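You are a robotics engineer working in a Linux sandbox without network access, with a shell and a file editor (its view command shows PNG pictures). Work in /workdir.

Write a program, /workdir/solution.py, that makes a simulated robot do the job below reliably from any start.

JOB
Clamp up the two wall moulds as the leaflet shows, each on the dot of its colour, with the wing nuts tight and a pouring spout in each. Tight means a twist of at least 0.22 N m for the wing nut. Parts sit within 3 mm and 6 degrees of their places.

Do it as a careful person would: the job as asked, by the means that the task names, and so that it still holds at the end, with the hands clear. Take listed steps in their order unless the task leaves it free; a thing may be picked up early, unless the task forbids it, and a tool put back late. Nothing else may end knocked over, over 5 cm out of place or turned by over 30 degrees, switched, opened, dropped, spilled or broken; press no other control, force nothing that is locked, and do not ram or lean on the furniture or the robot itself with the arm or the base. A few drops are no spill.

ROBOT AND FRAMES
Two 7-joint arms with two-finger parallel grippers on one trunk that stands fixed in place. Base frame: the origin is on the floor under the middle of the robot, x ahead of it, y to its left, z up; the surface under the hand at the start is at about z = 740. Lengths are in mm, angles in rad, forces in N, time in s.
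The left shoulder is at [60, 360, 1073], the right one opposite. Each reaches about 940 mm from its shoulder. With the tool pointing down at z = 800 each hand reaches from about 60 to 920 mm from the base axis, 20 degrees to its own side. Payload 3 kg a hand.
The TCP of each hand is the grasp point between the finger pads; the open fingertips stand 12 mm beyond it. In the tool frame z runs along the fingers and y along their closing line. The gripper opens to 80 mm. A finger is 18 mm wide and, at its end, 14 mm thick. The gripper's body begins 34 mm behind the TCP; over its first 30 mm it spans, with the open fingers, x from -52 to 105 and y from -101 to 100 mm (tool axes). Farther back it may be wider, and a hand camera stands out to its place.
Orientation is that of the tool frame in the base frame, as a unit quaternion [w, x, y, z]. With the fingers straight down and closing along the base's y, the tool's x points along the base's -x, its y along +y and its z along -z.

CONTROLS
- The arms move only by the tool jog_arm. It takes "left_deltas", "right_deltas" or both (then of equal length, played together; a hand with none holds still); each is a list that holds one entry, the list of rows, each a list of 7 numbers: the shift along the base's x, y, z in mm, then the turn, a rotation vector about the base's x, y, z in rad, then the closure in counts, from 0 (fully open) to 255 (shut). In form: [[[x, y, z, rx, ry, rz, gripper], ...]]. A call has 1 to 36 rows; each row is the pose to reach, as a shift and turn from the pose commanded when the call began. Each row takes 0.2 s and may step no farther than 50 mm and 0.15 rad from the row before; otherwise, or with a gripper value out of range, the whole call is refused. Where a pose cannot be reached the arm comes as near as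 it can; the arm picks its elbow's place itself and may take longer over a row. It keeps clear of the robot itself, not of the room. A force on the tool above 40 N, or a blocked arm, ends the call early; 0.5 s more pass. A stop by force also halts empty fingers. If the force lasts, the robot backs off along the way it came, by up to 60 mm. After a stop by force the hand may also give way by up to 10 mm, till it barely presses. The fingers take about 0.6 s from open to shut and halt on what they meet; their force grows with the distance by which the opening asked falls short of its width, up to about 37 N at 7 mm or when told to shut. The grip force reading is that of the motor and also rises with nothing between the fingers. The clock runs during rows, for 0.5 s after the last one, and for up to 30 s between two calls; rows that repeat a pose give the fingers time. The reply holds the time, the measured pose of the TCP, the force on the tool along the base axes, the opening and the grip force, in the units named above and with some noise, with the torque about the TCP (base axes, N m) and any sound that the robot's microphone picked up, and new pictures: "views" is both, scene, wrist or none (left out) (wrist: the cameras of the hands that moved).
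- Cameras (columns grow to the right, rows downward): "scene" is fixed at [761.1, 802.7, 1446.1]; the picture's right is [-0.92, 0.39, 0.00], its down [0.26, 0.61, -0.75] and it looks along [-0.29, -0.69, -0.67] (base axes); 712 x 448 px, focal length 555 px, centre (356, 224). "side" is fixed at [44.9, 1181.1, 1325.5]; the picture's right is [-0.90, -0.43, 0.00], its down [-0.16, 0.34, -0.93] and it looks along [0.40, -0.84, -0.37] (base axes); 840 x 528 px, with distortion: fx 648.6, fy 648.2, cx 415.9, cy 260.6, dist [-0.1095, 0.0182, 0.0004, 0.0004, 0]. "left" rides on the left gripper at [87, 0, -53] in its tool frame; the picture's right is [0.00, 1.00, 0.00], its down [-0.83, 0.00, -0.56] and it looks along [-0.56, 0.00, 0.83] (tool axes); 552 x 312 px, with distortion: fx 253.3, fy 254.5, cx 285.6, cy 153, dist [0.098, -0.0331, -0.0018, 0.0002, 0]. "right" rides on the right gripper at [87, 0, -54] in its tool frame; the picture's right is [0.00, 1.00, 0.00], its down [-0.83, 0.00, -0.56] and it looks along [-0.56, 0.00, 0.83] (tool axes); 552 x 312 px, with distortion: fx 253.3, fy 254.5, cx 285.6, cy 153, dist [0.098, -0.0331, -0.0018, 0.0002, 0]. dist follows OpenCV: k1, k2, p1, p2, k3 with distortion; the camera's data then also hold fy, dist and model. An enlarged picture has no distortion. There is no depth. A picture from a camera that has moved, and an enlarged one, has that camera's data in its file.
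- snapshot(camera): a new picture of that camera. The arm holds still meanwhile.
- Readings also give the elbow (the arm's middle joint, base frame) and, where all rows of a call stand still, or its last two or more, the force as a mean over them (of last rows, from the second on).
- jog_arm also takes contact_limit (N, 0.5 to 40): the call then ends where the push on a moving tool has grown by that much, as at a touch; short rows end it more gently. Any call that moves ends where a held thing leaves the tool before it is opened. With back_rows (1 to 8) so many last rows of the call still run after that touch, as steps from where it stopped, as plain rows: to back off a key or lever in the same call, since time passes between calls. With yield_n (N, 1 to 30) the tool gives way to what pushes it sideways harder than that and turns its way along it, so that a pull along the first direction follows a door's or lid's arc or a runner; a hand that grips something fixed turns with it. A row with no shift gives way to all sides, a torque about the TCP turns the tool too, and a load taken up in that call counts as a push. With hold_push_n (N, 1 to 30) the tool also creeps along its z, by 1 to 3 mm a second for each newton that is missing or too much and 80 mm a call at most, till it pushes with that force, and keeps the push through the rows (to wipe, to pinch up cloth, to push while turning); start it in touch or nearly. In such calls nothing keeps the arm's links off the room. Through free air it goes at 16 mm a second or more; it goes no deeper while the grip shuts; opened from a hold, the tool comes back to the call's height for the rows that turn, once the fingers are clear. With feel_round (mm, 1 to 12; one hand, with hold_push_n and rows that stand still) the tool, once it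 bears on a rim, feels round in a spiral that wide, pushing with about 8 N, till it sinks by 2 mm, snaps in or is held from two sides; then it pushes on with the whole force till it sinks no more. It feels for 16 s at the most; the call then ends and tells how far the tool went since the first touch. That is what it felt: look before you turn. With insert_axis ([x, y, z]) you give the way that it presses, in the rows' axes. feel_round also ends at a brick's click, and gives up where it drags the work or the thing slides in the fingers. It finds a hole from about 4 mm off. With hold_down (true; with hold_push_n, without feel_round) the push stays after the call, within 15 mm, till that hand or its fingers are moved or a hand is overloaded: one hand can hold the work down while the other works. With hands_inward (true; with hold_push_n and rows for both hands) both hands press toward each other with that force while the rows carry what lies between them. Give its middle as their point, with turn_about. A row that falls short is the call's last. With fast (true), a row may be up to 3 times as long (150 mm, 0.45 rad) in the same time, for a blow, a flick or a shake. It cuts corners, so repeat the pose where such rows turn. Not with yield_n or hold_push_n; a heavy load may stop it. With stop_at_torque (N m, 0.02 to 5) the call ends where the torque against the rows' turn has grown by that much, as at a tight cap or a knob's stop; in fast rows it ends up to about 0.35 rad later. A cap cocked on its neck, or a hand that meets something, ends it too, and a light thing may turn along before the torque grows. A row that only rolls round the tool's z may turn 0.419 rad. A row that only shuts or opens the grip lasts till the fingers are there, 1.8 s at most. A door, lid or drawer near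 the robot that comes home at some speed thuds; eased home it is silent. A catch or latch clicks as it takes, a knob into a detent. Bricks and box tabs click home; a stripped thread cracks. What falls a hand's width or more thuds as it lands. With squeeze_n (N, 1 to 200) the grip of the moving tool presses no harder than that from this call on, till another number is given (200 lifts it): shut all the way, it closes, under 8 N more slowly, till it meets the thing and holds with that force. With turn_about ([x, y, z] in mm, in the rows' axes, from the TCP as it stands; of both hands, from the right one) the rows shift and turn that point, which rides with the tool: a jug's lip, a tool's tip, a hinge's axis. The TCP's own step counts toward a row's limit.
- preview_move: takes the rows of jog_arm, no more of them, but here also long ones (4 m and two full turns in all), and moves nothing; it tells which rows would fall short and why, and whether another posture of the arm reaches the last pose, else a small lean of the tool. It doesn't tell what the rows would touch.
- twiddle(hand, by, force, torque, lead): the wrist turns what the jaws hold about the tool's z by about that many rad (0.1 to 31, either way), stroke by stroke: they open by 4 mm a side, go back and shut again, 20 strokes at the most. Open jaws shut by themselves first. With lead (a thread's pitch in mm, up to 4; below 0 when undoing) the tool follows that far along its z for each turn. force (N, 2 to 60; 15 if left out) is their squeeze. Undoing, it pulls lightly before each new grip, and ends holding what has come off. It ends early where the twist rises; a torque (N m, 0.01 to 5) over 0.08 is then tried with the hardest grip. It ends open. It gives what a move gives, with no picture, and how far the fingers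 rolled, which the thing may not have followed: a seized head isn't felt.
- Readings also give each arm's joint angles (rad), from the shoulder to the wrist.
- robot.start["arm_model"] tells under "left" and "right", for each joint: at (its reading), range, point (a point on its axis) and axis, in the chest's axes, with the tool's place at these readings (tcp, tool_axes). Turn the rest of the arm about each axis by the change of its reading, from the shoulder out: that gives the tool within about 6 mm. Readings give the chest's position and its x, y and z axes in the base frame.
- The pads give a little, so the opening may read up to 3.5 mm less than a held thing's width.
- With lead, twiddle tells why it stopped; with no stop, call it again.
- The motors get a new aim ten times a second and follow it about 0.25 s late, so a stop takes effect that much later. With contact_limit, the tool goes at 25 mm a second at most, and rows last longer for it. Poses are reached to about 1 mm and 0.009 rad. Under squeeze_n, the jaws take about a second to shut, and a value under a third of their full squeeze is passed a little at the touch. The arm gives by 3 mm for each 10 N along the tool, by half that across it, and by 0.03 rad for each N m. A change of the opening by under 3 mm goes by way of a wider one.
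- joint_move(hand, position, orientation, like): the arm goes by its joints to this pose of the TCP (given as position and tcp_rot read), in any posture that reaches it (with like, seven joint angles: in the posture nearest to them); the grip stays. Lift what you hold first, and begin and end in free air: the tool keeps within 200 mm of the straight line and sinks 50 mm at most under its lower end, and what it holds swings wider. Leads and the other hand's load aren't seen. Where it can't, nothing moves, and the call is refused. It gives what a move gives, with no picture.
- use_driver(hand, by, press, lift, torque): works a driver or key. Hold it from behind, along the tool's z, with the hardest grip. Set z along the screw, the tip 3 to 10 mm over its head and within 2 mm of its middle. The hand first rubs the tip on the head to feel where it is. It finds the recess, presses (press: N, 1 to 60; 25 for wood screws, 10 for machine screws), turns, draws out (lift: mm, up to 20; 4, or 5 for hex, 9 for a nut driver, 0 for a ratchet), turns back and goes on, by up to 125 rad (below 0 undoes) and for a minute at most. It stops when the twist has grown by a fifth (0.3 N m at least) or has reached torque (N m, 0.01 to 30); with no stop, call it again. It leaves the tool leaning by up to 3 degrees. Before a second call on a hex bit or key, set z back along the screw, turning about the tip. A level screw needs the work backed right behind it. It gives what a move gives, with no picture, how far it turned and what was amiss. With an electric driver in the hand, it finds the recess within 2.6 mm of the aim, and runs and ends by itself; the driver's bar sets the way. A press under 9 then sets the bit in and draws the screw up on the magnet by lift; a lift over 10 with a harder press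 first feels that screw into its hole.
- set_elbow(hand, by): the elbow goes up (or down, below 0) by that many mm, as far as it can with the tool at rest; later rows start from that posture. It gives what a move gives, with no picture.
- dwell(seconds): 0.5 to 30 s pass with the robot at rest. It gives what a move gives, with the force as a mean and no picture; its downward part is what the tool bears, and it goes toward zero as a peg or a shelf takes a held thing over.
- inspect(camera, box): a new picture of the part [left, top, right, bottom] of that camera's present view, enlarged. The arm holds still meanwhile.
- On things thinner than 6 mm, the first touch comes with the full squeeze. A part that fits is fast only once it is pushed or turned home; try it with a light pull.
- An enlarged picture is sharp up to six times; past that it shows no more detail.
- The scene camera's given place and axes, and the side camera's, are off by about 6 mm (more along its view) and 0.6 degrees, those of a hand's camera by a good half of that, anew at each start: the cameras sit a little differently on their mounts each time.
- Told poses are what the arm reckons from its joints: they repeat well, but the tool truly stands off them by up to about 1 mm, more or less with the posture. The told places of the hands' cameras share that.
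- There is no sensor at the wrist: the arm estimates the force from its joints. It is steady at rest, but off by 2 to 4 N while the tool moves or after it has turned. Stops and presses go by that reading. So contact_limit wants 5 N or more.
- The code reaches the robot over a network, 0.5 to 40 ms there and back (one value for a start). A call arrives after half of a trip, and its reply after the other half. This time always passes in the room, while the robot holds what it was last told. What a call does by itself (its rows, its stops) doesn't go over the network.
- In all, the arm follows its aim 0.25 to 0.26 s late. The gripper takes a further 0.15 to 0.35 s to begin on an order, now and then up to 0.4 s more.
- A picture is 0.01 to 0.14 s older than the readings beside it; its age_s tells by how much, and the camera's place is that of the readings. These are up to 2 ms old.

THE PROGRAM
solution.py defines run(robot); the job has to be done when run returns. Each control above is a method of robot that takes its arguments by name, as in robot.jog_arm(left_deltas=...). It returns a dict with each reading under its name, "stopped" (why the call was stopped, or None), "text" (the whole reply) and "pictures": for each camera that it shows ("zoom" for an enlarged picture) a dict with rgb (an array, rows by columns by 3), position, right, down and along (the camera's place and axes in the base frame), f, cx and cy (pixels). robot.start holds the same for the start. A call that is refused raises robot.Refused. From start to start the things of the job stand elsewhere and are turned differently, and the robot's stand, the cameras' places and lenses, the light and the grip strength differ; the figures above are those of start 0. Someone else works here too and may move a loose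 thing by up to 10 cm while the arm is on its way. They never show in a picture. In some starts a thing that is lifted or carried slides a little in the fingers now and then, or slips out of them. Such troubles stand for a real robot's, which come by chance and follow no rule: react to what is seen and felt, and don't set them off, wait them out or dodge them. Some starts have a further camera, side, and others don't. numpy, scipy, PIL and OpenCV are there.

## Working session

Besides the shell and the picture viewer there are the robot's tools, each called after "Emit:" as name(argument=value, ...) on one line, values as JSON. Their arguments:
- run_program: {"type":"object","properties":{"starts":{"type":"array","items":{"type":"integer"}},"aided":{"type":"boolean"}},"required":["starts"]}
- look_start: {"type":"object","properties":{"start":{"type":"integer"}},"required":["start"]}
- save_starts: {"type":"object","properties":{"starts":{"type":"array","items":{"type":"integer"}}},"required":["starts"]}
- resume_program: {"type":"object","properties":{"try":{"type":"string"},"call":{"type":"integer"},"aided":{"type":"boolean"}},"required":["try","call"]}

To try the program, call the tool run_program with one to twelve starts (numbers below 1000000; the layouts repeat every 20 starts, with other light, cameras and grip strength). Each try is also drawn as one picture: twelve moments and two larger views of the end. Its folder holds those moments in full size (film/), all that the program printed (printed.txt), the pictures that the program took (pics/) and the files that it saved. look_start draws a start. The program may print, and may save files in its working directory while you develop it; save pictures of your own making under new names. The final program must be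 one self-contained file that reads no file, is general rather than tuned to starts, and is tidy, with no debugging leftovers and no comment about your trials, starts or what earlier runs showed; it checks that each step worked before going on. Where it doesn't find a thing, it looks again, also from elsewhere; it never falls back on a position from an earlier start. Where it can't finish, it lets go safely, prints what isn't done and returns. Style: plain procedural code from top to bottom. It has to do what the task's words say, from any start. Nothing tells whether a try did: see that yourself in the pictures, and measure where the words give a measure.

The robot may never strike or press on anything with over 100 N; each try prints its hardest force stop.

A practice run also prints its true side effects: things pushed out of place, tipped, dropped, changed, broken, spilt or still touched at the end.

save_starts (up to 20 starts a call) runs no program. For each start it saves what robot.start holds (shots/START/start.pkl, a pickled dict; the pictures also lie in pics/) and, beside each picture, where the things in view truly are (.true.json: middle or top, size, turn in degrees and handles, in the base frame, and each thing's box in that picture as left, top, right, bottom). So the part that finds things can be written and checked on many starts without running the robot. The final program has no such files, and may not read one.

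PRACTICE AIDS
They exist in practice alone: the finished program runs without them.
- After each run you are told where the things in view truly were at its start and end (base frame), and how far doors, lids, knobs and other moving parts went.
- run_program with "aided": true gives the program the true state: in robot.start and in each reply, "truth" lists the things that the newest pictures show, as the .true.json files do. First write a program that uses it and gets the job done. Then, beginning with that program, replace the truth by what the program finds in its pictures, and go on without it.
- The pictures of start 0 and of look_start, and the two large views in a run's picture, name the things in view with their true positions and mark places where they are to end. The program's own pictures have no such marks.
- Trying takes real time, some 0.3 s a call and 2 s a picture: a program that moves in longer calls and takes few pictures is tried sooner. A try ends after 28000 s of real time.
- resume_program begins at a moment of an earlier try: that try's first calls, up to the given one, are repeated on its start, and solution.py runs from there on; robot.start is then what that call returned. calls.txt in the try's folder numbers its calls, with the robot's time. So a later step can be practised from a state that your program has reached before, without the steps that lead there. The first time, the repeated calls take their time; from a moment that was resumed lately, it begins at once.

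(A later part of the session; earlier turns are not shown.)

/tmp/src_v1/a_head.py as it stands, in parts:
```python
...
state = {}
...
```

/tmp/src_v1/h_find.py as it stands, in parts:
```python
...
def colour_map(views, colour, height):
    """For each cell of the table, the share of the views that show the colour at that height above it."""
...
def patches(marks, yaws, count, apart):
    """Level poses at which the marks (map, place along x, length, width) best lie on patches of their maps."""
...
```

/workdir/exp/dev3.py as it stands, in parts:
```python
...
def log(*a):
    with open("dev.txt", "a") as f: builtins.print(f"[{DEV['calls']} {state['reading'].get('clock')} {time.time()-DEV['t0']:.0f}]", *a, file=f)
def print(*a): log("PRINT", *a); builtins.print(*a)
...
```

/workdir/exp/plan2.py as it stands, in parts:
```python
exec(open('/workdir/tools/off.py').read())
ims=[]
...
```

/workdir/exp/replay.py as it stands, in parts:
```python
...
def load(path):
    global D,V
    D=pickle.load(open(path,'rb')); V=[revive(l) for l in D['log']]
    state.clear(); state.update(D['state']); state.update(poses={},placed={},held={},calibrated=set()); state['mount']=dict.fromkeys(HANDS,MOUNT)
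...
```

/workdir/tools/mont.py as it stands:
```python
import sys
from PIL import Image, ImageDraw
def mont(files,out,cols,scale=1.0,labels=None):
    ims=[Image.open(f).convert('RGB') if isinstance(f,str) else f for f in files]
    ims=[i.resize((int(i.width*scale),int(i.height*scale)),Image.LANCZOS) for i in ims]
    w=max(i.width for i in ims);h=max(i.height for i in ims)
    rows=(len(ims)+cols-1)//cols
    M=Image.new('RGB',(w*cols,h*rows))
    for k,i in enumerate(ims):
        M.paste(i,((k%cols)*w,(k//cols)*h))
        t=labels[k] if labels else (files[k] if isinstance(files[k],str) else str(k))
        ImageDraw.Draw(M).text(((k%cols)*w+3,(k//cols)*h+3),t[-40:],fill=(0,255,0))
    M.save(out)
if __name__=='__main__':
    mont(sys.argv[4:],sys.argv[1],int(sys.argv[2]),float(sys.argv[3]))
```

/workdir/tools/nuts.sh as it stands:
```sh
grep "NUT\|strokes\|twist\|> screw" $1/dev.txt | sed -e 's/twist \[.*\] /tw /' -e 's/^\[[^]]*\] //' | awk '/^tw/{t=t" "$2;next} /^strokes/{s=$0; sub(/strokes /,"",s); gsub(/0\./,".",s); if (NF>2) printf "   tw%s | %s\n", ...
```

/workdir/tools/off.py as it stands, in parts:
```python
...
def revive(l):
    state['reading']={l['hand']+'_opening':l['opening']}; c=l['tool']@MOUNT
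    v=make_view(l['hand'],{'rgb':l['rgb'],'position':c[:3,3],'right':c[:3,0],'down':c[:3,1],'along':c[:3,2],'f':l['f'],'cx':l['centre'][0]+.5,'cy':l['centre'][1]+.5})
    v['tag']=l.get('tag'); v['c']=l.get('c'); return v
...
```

Emit:
run_program(starts=[12,13,14,15,16,17,18,19], aided=true)

```text
start 12: the program ran to its end; ended at 185 s after 113 calls; force stops 0; side effects: none; picture: runs/020_start12/film.png
truly, at the start (base frame, mm): clamp plate middle [796.0, 26.0, 787.0], turned -84.0 degrees; keyed mould half middle [790.0, 335.0, 762.0], turned -90.0 degrees; holed mould half middle [688.0, 312.0, 760.0], turned -170.0 degrees; pouring spout middle [853.0, 370.0, 774.0], turned -54.0 degrees; keyed mould half middle [793.0, -250.0, 760.0], turned -89.0 degrees; holed mould half middle [694.0, -209.0, 760.0], turned -42.0 degrees; pouring spout middle [742.0, 422.0, 774.0], turned -74.0 degrees; clamp bar middle [640.0, 95.0, 769.0], turned -90.0 degrees; wing nut middle [525.0, 59.0, 750.0], turned -93.0 degrees; wing nut middle [509.0, -137.0, 750.0], turned -37.0 degrees; wing nut middle [560.0, -247.0, 750.0], turned 143.0 degrees; moulding work board middle [705.0, 95.0, 758.0], turned -90.0 degrees
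truly, at the end (base frame, mm): clamp plate middle [796.0, 26.0, 787.0], turned -84.0 degrees; keyed mould half middle [790.0, 335.0, 762.0], turned -90.0 degrees; holed mould half middle [688.0, 312.0, 760.0], turned -170.0 degrees; pouring spout middle [853.0, 370.0, 774.0], turned -54.0 degrees; keyed mould half middle [793.0, -250.0, 760.0], turned -89.0 degrees; holed mould half middle [694.0, -209.0, 760.0], turned -42.0 degrees; pouring spout middle [742.0, 422.0, 774.0], turned -74.0 degrees; clamp bar middle [640.0, 95.0, 769.0], turned -90.0 degrees; wing nut middle [525.0, 59.0, 750.0], turned -93.0 degrees; wing nut middle [509.0, -137.0, 750.0], turned -37.0 degrees; wing nut middle [560.0, -247.0, 750.0], turned 143.0 degrees; moulding work board middle [705.0, 95.0, 758.0], turned -90.0 degrees
missing ['spout 2']

start 13: the program ran to its end; ended at 196 s after 117 calls; force stops 0; side effects: none; picture: runs/020_start13/film.png
truly, at the start (base frame, mm): clamp plate middle [795.0, 45.0, 787.0], turned -90.0 degrees; keyed mould half middle [762.0, 334.0, 762.0], turned -157.0 degrees; holed mould half middle [555.0, 342.0, 749.0], turned -18.0 degrees; pouring spout middle [598.0, 266.0, 763.0], turned 149.0 degrees; keyed mould half middle [871.0, -230.0, 762.0], turned 96.0 degrees; holed mould half middle [702.0, -307.0, 755.0], turned 1.0 degrees; pouring spout middle [583.0, -68.0, 763.0], turned -45.0 degrees; clamp bar middle [569.0, 120.0, 755.0], turned -24.0 degrees; wing nut middle [677.0, -242.0, 761.0], turned 170.0 degrees; wing nut middle [904.0, -146.0, 761.0], turned 103.0 degrees; wing nut middle [577.0, -291.0, 750.0], turned -144.0 degrees; moulding work board middle [755.0, 45.0, 758.0], turned -90.0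 degrees; moulding leaflet middle [1027.0, 53.0, 873.0], turned -89.0 degrees
truly, at the end (base frame, mm): clamp plate middle [795.0, 45.0, 787.0], turned -90.0 degrees; keyed mould half middle [762.0, 334.0, 762.0], turned -157.0 degrees; holed mould half middle [555.0, 342.0, 749.0], turned -18.0 degrees; pouring spout middle [598.0, 266.0, 763.0], turned 149.0 degrees; keyed mould half middle [871.0, -230.0, 762.0], turned 96.0 degrees; holed mould half middle [702.0, -307.0, 755.0], turned 1.0 degrees; pouring spout middle [583.0, -68.0, 763.0], turned -45.0 degrees; clamp bar middle [569.0, 120.0, 755.0], turned -24.0 degrees; wing nut middle [677.0, -242.0, 761.0], turned 170.0 degrees; wing nut middle [904.0, -146.0, 761.0], turned 103.0 degrees; wing nut middle [577.0, -291.0, 750.0], turned -144.0 degrees; moulding leaflet middle [1027.0, 53.0, 873.0], turned -89.0 degrees; moulding work board middle [755.0, 45.0, 758.0], turned -90.0 degrees; yellow plug middle [491.0, 658.0, 746.0], turned -91.0 degrees; red plug middle [443.0, 675.0, 746.0], turned -91.0 degrees; blue plug middle [491.0, 692.0, 746.0], turned -91.0 degrees
missing []

start 14: the program ran to its end; ended at 180 s after 112 calls; force stops 0; side effects: none; picture: runs/020_start14/film.png
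truly, at the start (base frame, mm): clamp plate middle [695.0, 95.0, 787.0], turned -90.0 degrees; keyed mould half middle [749.0, 305.0, 762.0], turned 8.0 degrees; holed mould half middle [629.0, 380.0, 760.0], turned 62.0 degrees; pouring spout middle [732.0, 438.0, 763.0], turned -49.0 degrees; keyed mould half middle [641.0, -122.0, 762.0], turned -64.0 degrees; holed mould half middle [468.0, 22.0, 755.0], turned -66.0 degrees; pouring spout middle [573.0, -4.0, 774.0], turned 77.0 degrees; clamp bar middle [448.0, 259.0, 746.0], turned 95.0 degrees; wing nut middle [781.0, -163.0, 761.0], turned -69.0 degrees; wing nut middle [617.0, -221.0, 761.0], turned 91.0 degrees; wing nut middle [523.0, -219.0, 761.0], turned -66.0 degrees; moulding work board middle [655.0, 95.0, 758.0], turned -90.0 degrees
truly, at the end (base frame, mm): clamp plate middle [695.0, 95.0, 787.0], turned -90.0 degrees; keyed mould half middle [749.0, 305.0, 762.0], turned 8.0 degrees; holed mould half middle [629.0, 380.0, 760.0], turned 62.0 degrees; pouring spout middle [732.0, 438.0, 763.0], turned -49.0 degrees; keyed mould half middle [641.0, -122.0, 762.0], turned -64.0 degrees; holed mould half middle [468.0, 22.0, 755.0], turned -66.0 degrees; pouring spout middle [573.0, -4.0, 774.0], turned 77.0 degrees; clamp bar middle [448.0, 259.0, 746.0], turned 95.0 degrees; wing nut middle [781.0, -163.0, 761.0], turned -69.0 degrees; wing nut middle [617.0, -221.0, 761.0], turned 91.0 degrees; wing nut middle [523.0, -219.0, 761.0], turned -66.0 degrees; moulding work board middle [655.0, 95.0, 758.0], turned -90.0 degrees; red lead middle [621.0, 724.0, 742.0]
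missing []

start 15: the program ran to its end; ended at 173 s after 106 calls; force stops 0; side effects: none; picture: runs/020_start15/film.png
truly, at the start (base frame, mm): clamp plate middle [712.0, 133.0, 787.0], turned -73.0 degrees; keyed mould half middle [532.0, 402.0, 757.0], turned -6.0 degrees; holed mould half middle [466.0, 168.0, 755.0], turned -154.0 degrees; pouring spout middle [770.0, 355.0, 774.0], turned -102.0 degrees; keyed mould half middle [738.0, -270.0, 762.0], turned -73.0 degrees; holed mould half middle [507.0, 52.0, 760.0], turned 105.0 degrees; pouring spout middle [462.0, -40.0, 763.0], turned 14.0 degrees; clamp bar middle [590.0, 45.0, 769.0], turned -90.0 degrees; wing nut middle [466.0, -200.0, 750.0], turned -20.0 degrees; wing nut middle [706.0, -154.0, 761.0], turned -60.0 degrees; wing nut middle [491.0, -323.0, 750.0], turned -122.0 degrees; moulding work board middle [655.0, 45.0, 758.0], turned -90.0 degrees; moulding leaflet middle [923.0, 11.0, 873.0], turned -89.0 degrees
truly, at the end (base frame, mm): clamp plate middle [712.0, 133.0, 787.0], turned -73.0 degrees; keyed mould half middle [532.0, 402.0, 757.0], turned -6.0 degrees; holed mould half middle [466.0, 168.0, 755.0], turned -154.0 degrees; pouring spout middle [770.0, 355.0, 774.0], turned -102.0 degrees; keyed mould half middle [738.0, -270.0, 762.0], turned -73.0 degrees; holed mould half middle [507.0, 52.0, 760.0], turned 105.0 degrees; pouring spout middle [462.0, -40.0, 763.0], turned 14.0 degrees; clamp bar middle [590.0, 45.0, 769.0], turned -90.0 degrees; wing nut middle [466.0, -200.0, 750.0], turned -20.0 degrees; wing nut middle [706.0, -154.0, 761.0], turned -60.0 degrees; wing nut middle [491.0, -323.0, 750.0], turned -122.0 degrees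; yellow plug middle [390.0, 658.0, 746.0], turned -91.0 degrees; red plug middle [342.0, 675.0, 746.0], turned -91.0 degrees; blue plug middle [390.0, 692.0, 746.0], turned -91.0 degrees; white plug middle [342.0, 709.0, 746.0], turned -91.0 degrees; moulding work board middle [655.0, 45.0, 758.0], turned -90.0 degrees
missing []

start 16: the program ran to its end; ended at 179 s after 116 calls; force stops 0; side effects: none; picture: runs/020_start16/film.png
truly, at the start (base frame, mm): clamp plate middle [730.0, 23.0, 787.0], turned 77.0 degrees; keyed mould half middle [786.0, 325.0, 762.0], turned -120.0 degrees; holed mould half middle [641.0, 324.0, 760.0], turned 40.0 degrees; pouring spout middle [476.0, 115.0, 763.0], turned 96.0 degrees; keyed mould half middle [660.0, -307.0, 759.0], turned -112.0 degrees; holed mould half middle [464.0, -202.0, 755.0], turned -144.0 degrees; pouring spout middle [461.0, 226.0, 763.0], turned 12.0 degrees; clamp bar middle [590.0, 45.0, 769.0], turned -90.0 degrees; wing nut middle [518.0, -104.0, 761.0], turned 0.0 degrees; wing nut middle [480.0, -44.0, 750.0], turned 35.0 degrees; wing nut middle [792.0, -228.0, 761.0], turned 27.0 degrees; moulding work board middle [655.0, 45.0, 758.0], turned -90.0 degrees
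truly, at the end (base frame, mm): clamp plate middle [730.0, 23.0, 787.0], turned 77.0 degrees; keyed mould half middle [786.0, 325.0, 762.0], turned -120.0 degrees; holed mould half middle [641.0, 324.0, 760.0], turned 40.0 degrees; pouring spout middle [476.0, 115.0, 763.0], turned 96.0 degrees; keyed mould half middle [660.0, -307.0, 759.0], turned -112.0 degrees; holed mould half middle [464.0, -202.0, 755.0], turned -144.0 degrees; pouring spout middle [461.0, 226.0, 763.0], turned 12.0 degrees; clamp bar middle [590.0, 45.0, 769.0], turned -90.0 degrees; wing nut middle [518.0, -104.0, 761.0], turned 0.0 degrees; wing nut middle [480.0, -44.0, 750.0], turned 35.0 degrees; wing nut middle [792.0, -228.0, 761.0], turned 27.0 degrees; moulding leaflet middle [935.0, 27.0, 873.0], turned -88.0 degrees; moulding work board middle [655.0, 45.0, 758.0], turned -90.0 degrees; red lead middle [621.0, 674.0, 742.0]; yellow lead middle [669.0, 657.0, 742.0]; white lead middle [621.0, 708.0, 742.0]
missing []

start 17: the program ran to its end; ended at 175 s after 107 calls; force stops 0; side effects: none; picture: runs/020_start17/film.png
truly, at the start (base frame, mm): clamp plate middle [748.0, -2.0, 787.0], turned -90.0 degrees; keyed mould half middle [816.0, 298.0, 762.0], turned -165.0 degrees; holed mould half middle [695.0, 238.0, 760.0], turned -90.0 degrees; pouring spout middle [677.0, 326.0, 774.0], turned -15.0 degrees; keyed mould half middle [823.0, -248.0, 762.0], turned -90.0 degrees; holed mould half middle [550.0, -15.0, 759.0], turned -140.0 degrees; pouring spout middle [553.0, 224.0, 763.0], turned -144.0 degrees; clamp bar middle [643.0, -2.0, 769.0], turned -90.0 degrees; wing nut middle [497.0, -252.0, 750.0], turned -103.0 degrees; wing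 nut middle [712.0, -288.0, 761.0], turned -146.0 degrees; wing nut middle [566.0, -285.0, 761.0], turned -111.0 degrees; moulding work board middle [708.0, -2.0, 758.0], turned -90.0 degrees
truly, at the end (base frame, mm): clamp plate middle [748.0, -2.0, 787.0], turned -90.0 degrees; keyed mould half middle [816.0, 298.0, 762.0], turned -165.0 degrees; holed mould half middle [695.0, 238.0, 760.0], turned -90.0 degrees; pouring spout middle [677.0, 326.0, 774.0], turned -15.0 degrees; keyed mould half middle [823.0, -248.0, 762.0], turned -90.0 degrees; holed mould half middle [550.0, -15.0, 759.0], turned -140.0 degrees; pouring spout middle [553.0, 224.0, 763.0], turned -144.0 degrees; clamp bar middle [643.0, -2.0, 769.0], turned -90.0 degrees; wing nut middle [497.0, -252.0, 750.0], turned -103.0 degrees; wing nut middle [712.0, -288.0, 761.0], turned -146.0 degrees; wing nut middle [566.0, -285.0, 761.0], turned -111.0 degrees; moulding work board middle [708.0, -2.0, 758.0], turned -90.0 degrees; red lead middle [671.0, 624.0, 742.0]; white lead middle [671.0, 658.0, 742.0]
missing []

start 18: the program ran to its end; ended at 182 s after 113 calls; force stops 0; side effects: none; picture: runs/020_start18/film.png
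truly, at the start (base frame, mm): clamp plate middle [745.0, 95.0, 787.0], turned -90.0 degrees; keyed mould half middle [832.0, 382.0, 762.0], turned 123.0 degrees; holed mould half middle [504.0, 416.0, 749.0], turned -59.0 degrees; pouring spout middle [667.0, 309.0, 774.0], turned 1.0 degrees; keyed mould half middle [552.0, -195.0, 762.0], turned -135.0 degrees; holed mould half middle [742.0, -259.0, 756.0], turned -134.0 degrees; pouring spout middle [671.0, 351.0, 774.0], turned -93.0 degrees; clamp bar middle [640.0, 95.0, 769.0], turned -90.0 degrees; wing nut middle [529.0, 180.0, 750.0], turned -123.0 degrees; wing nut middle [562.0, -111.0, 761.0], turned -5.0 degrees; wing nut middle [511.0, 37.0, 750.0], turned 59.0 degrees; moulding work board middle [705.0, 95.0, 758.0], turned -90.0 degrees; yellow plug middle [440.0, 708.0, 746.0], turned -91.0 degrees; red lead middle [671.0, 724.0, 742.0]; yellow lead middle [719.0, 707.0, 742.0]; blue plug middle [440.0, 742.0, 746.0], turned -91.0 degrees
truly, at the end (base frame, mm): clamp plate middle [745.0, 95.0, 787.0], turned -90.0 degrees; keyed mould half middle [832.0, 382.0, 762.0], turned 123.0 degrees; holed mould half middle [504.0, 416.0, 749.0], turned -59.0 degrees; pouring spout middle [667.0, 309.0, 774.0], turned 1.0 degrees; keyed mould half middle [552.0, -195.0, 762.0], turned -135.0 degrees; holed mould half middle [742.0, -259.0, 756.0], turned -134.0 degrees; pouring spout middle [671.0, 351.0, 774.0], turned -93.0 degrees; clamp bar middle [640.0, 95.0, 769.0], turned -90.0 degrees; wing nut middle [529.0, 180.0, 750.0], turned -123.0 degrees; wing nut middle [562.0, -111.0, 761.0], turned -5.0 degrees; wing nut middle [511.0, 37.0, 750.0], turned 59.0 degrees; moulding work board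 middle [705.0, 95.0, 758.0], turned -90.0 degrees
missing []

start 19: the program ran to its end; ended at 187 s after 121 calls; force stops 0; side effects: none; picture: runs/020_start19/film.png
truly, at the start (base frame, mm): clamp plate middle [750.0, 23.0, 787.0], turned 101.0 degrees; keyed mould half middle [646.0, 403.0, 759.0], turned -39.0 degrees; holed mould half middle [502.0, 265.0, 749.0], turned -18.0 degrees; pouring spout middle [506.0, 108.0, 763.0], turned -116.0 degrees; keyed mould half middle [568.0, -234.0, 762.0], turned -28.0 degrees; holed mould half middle [550.0, -92.0, 759.0], turned 13.0 degrees; pouring spout middle [787.0, 348.0, 774.0], turned -161.0 degrees; clamp bar middle [514.0, 28.0, 754.0], turned -4.0 degrees; wing nut middle [564.0, 184.0, 761.0], turned -109.0 degrees; wing nut middle [760.0, -272.0, 761.0], turned 106.0 degrees; wing nut middle [658.0, -190.0, 761.0], turned -89.0 degrees; moulding work board middle [705.0, 45.0, 758.0], turned -90.0 degrees
truly, at the end (base frame, mm): clamp plate middle [750.0, 23.0, 787.0], turned 101.0 degrees; keyed mould half middle [646.0, 403.0, 759.0], turned -39.0 degrees; holed mould half middle [502.0, 265.0, 749.0], turned -18.0 degrees; pouring spout middle [506.0, 108.0, 763.0], turned -116.0 degrees; keyed mould half middle [568.0, -234.0, 762.0], turned -28.0 degrees; holed mould half middle [550.0, -92.0, 759.0], turned 13.0 degrees; pouring spout middle [787.0, 348.0, 774.0], turned -161.0 degrees; clamp bar middle [514.0, 28.0, 754.0], turned -4.0 degrees; wing nut middle [564.0, 184.0, 761.0], turned -109.0 degrees; wing nut middle [760.0, -272.0, 761.0], turned 106.0 degrees; wing nut middle [658.0, -190.0, 761.0], turned -89.0 degrees; moulding work board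 middle [705.0, 45.0, 758.0], turned -90.0 degrees; moulding leaflet middle [970.0, 49.0, 873.0], turned -90.0 degrees
missing []
```

View /workdir/view/a.png

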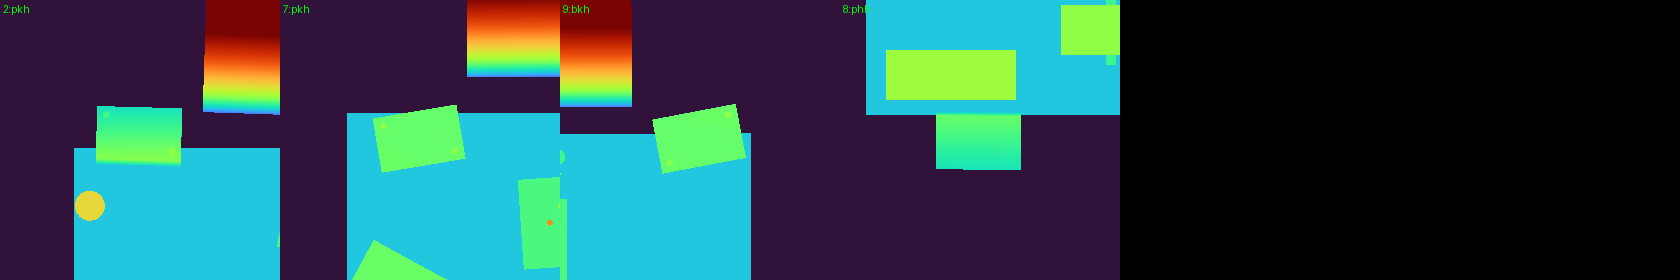

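```bash
cd /workdir; sh tools/nuts.sh runs/018_start9 | cut -c1-420; grep -v reply runs/020_start12/dev.txt | cut -c1-150 | tail -14
```

```text
   last tw z
> screw left nut 1
   tw 0.17 | .30:.1 .30:-.09 .30:.0 .30:.02 .30:.05 .30:-.11 .30:.22 .30:.06 .30:.13 .30:-.06 .10:-.04
   tw -0.4 -0.02 0.12 0.11 | .30:.01 .10:.1
   tw 0.13 0.0 | .10:.02 .12:.08 .14:-.07 .16:.0 .18:.06 .20:.05 .22:.03 .24:.03 .26:.04 .28:.0 .30:-.09 .30:.06 .30:.1 .11:.03
   tw -0.26 0.16 0.18 0.16 | .10:-.1 .12:.16 .10:-.02 .10:-.18 .12:.17 .10:-.12 .12:.01 .10:.1 .10:-.05 .10:-.08 .12:.14 .10:.0 .10:.04 .10:-.16 .12:-.02 .10:.04 .10:.09 .10:.02 .10:.11 .10:-.08 .12:.12 .10:.1 .10:.0 .10:.09 .10:-.13 .12:.11 .10:-.01 .10:-.05 .10:.16 .06:.04
   tw 0.09 0.07 0.29 0.3 0.45 0.52 | .10:.03 .12:.07 .14:-.13 .16:.19 .18:.18 .20:.16 .22:.39 .10:.43 .10:.35 .10:.54 .10:.32! .10:.51 .10:.6 .10:.71 .10:.35! .10:.24! .12:-.07! .14:.17! .16:.12! .18:.23! .20:-.04! .22:.15! .06:.34!
   tw 0.04 0.54 0.57 | .10:.1 .12:-.1 .14:.05 .16:.22 .18:.14! .20:.24! .10:.33! .10:.16! .12:.37! .10:.2! .12:.28! .10:.25! .10:.19! .12:.26! .10:.35! .10:.18! .12:.28! .06:.45!
   tw 0.22 0.1 0.54 0.54 0.57 0.73 0.66 | .10:.05 .12:-.16 .14:.14 .16:.14 .18:.5! .10:.45! .10:.56! .10:.48! .10:.54! .10:.46! .10:.54! .10:.71!
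   last tw 0.1 z 67.39 67.38 66.23 65.51 65.95 65.54 64.95 64.42 64.25 63.92 63.04 63.40 62.56 62.48 61.13 62.27 61.11 62.43
> screw left nut 2
   tw 0.14 | .30:.02 .30:-.01 .30:.03 .30:-.14 .30:.15 .30:.03 .30:-.03 .30:.07 .30:-.07 .30:.06 .10:-.07
   tw 0.12 | .30:-.06 .30:-.08 .30:.14 .30:.09 .30:-.08 .30:.02 .30:.01 .30:.06 .30:.09 .30:-.13 .10:-.04
   tw -0.18 | .30:-.11 .30:.19 .10:-.05 .12:.07 .10:-.07 .12:.05 .10:.08 .10:-.05 .12:-.05 .14:.15 .10:-.09 .12:.05 .10:-.1 .12:.13 .10:-.11 .12:.13 .10:-.01 .12:-.02 .14:.07 .10:-.01 .12:-.06 .14:.05 .10:.03 .10:.02
   tw -0.4 0.06 -0.0 0.04 0.16 0.09 | .30:.05 .10:.02 .10:.03 .10:-.13 .10:.11
   tw 0.07 0.0 | .10:.16 .12:-.1 .14:.06 .16:-.03 .18:.27 .10:.0 .12:.01 .14:.06 .16:-.11 .18:.06 .20:.05 .22:-.03 .24:.16 .26:.04 .28:-.07 .27:.19
   tw -0.24 0.12 0.2 0.22 0.15 0.12 0.0 0.27 0.21 | .10:.07 .10:-.11 .12:-.03 .10:.07 .10:.22 .10:.08 .10:.08 .10:.19 .10:.09 .10:.19 .10:.2 .10:.18 .10:.22 .10:.34
   tw -0.02 0.06 0.35 0.35 0.34 0.47 | .10:.03 .12:-.01 .14:.06 .16:.18 .18:.48 .10:.53 .10:.5 .10:.77 .10:.25! .12:.16! .14:.19! .16:.14! .18:.09! .20:.09! .22:.33! .10:.0! .12:.22! .14:.24! .16:.14! .06:.31!
   tw -0.03 0.45 0.54 0.33 | .10:.09 .12:-.08 .14:.1 .16:.18 .10:.27! .10:.27! .10:.18! .10:.21! .10:.28! .10:.26! .10:.34! .10:.14! .12:.2! .10:.36! .10:.38! .10:.17! .12:.37! .10:.53!
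   last tw -0.1 z 68.51 67.55 67.31 66.59 66.61 66.20 65.28 64.05 64.38 63.84 64.04 64.04 63.44 62.61 62.10 63.30 61.65
> screw right nut 3
   tw -0.11 | .30:-.04 .30:-.03 .30:.11 .10:-.01 .12:.07 .14:-.08 .16:.13 .10:-.11 .12:.05 .14:.0 .16:.01 .18:.05 .20:.07 .22:.01 .24:-.06 .26:.0 .06:.11
   tw -0.05 | .30:.16 .10:-.04 .12:-.05 .14:.02 .16:.07 .18:-.06 .20:.09 .22:-.14 .24:.18 .10:.11 .12:.07 .14:-.17 .16:.06 .18:-.11 .20:.03 .22:-.06 .24:.05 .08:-.06
   tw -0.03 | .30:.09 .30:-.01 .30:-.06 .30:.01 .30:-.02 .30:.06 .30:.03 .30:.04 .30:.04 .30:-.07 .10:-.01
   tw 0.1 | .30:-.05 .30:-.05 .30:.13 .30:.01 .30:.0 .30:-.03 .30:.09 .30:-.08 .30:-.05 .30:.02 .10:.01
   tw 0.01 | .30:-.07 .30:.08 .08:-.05
   tw -0.02 | .30:-.03 .30:-.04 .30:.11 .30:-.01 .30:-.07 .30:-.15 .30:.08 .30:.14 .30:-.06 .30:.02 .10:.1
   tw 0.16 0.45 0.51 0.62 | .30:-.18 .30:.14 .30:.26 .30:.49 .10:.44 .10:.3 .12:.71 .10:.51 .10:.79 .10:.73 .10:.1! .12:.18! .14:.18! .16:.15! .18:.03! .20:.13! .22:.18! .16:.14!
   tw 0.03 0.31 | .30:-.09 .30:.19! .30:.44! .10:.3! .10:.13! .12:.31! .10:.21! .12:.25! .10:.26! .10:.16! .12:.25! .10:.23! .12:.34! .10:.24!
   tw -0.18 0.29 0.54 0.53 | .30:-.04 .30:.29! .10:.56
   last tw 0.08 z 68.28 68.17 67.61 66.98 66.82 65.25 64.96 64.19 63.26 63.23 62.33 62.00 62.19 62.92 62.36 62.30 60.85 62.58
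> screw left nut 1
   tw 0.18 0.49 0.61 0.47 0.56 0.65 0.64 0.65 | .10:.11 .12:-.1 .14:.13 .16:.35 .18:.54! .10:.45! .10:.6! .10:.69! .10:.42! .10:.59! .10:.58! .10:.52! .10:.54! .10:.68! .10:.71! .10:.63!
   tw -0.05 0.57 0.51 | .10:-.15 .12:.05 .14:.15 .16:.32 .10:.49!
   last tw -0.04 z 61.52 62.70 61.10 61.42
> screw left nut 2
   tw 0.26 0.64 0.7 0.77 0.68 | .10:-.11 .12:.13 .14:.05 .16:.22 .18:.33! .20:.69! .10:.7! .10:.55! .10:.6! .10:.53! .10:.82!
   last tw -0.07 z 61.65 62.46
[56 85.8 107] accept calibrate plate [796.2  25.5 750.8] yaw -84.2 tilt 0.1 q 0.62/8118 ERR [ 0.3 -0.5 -0.2] -0.2 0.1
[56 85.8 108] accept find_furniture board [704.7  95.5 740. ] yaw -89.9 tilt 0.0 q 0.43/1680 ERR [-0.3  0.5  0.5] 0.1 0.0
[56 85.8 109] accept find_furniture leaflet [884.7  88.3 740. ] yaw -87.8 tilt 0.0 q 0.73/291 ERR [-20.9 -12.   -0.5] 0.2 0.0
[63 105.6 129] accept find_flat_parts pink keyed half [789.4 335.5 749.5] yaw -90.0 tilt 0.7 q 0.79/788 ERR [-0.5  0.4 -1. ] -0.0 0.7
[67 110.6 135] accept find_flat_parts pink holed half [687.3 312.7 749.6] yaw 9.9 tilt 0.4 q 0.96/528 ERR [-0.7  0.7 -1.4] -0.1 0.4
[72 120.6 146] accept find_flat_parts blue keyed half [ 793.  -248.   747.8] yaw -89.5 tilt 11.2 q 0.53/780 ERR [-0.1 -0.2 -0.9] -0.5 0.2
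[76 125.5 152] accept find_flat_parts blue holed half [ 694.2 -209.4  750.4] yaw 137.7 tilt 0.3 q 1.00/439 ERR [ 0.3 -0.4 -0.6] -0.3 0.3
[82 136.7 166] accept find_flat_parts bar [639.2  95.6 762.1] yaw 89.8 tilt 0.2 q 0.99/864 ERR [-0.8  0.6 -0.9] -0.2 0.2
[87 143.4 175] REJECT find_small_parts spout 1 [835.2 384.1 742.3] yaw 90.4 tilt 64.2 q 0.29/207 ERR [  2.9  14.2 -21.7] -35.6 64.2
[92 150.3 183] accept find_small_parts spout 1 [741.6 422.4 750.3] yaw 0.0 tilt 0.2 q 0.98/412 ERR [-0.5  0.4 -0.7] 74.0 0.2
[98 160.2 195] accept find_small_parts nut 1 [ 560.3 -247.1  739. ] yaw 142.5 tilt 0.9 q 0.79/502 ERR [ 0.3 -0.2 -1. ] -0.5 0.9
[105 171.7 209] accept find_small_parts nut 2 [524.5  59.8 739.7] yaw 87.3 tilt 1.6 q 0.78/527 ERR [-0.8  0.7 -0.3] 0.3 1.6
[113 184.6 224] accept find_small_parts nut 3 [ 509.2 -137.2  739.7] yaw 143.0 tilt 0.2 q 0.79/505 ERR [ 0.1 -0.2 -0.3] -0.0 0.2
[113 184.6 224] PRINT missing ['spout 2']
```

```bash
cd /workdir; cat > /tmp/a.py <<'E'
exec(open('/workdir/tools/off.py').read())
D=pickle.load(open('runs/020_start12/log.pkl','rb')); state.update(D['state'])
V=[revive(x) for x in D['log']]
print([(v['tag'][:9],v['c'].round()) for v in V if v['tag']=='find_small_parts'])
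S=[v for v in V if v['tag']=='survey']
m=colour_map(S,'amber',36); print([p[:3,3] for p in patches([(m,0,27,27)],[0],4,26)])
mont([Image.fromarray(v['rgb']) for v in S[6:]]+[Image.open('runs/020_start12/o0087_spout_1.jpg'),Image.open('runs/020_start12/o0072_blue_keyed_half.jpg'),Image.fromarray((m[::-1,::-1]*255).astype(np.uint8)).convert('RGB')],'view/a.png',3,1)
E
python /tmp/a.py
```

```text
[('find_smal', array([860., 372., 765.])), ('find_smal', array([860., 372., 765.])), ('find_smal', array([744., 428., 765.])), ('find_smal', array([744., 428., 765.])), ('find_smal', array([ 560., -248.,  765.])), ('find_smal', array([ 560., -248.,  765.])), ('find_smal', array([524.,  60., 765.])), ('find_smal', array([524.,  60., 765.])), ('find_smal', array([ 512., -140.,  765.])), ('find_smal', array([ 512., -140.,  765.]))]
[array([860., 372.,   0.]), array([744., 428.,   0.])]
```

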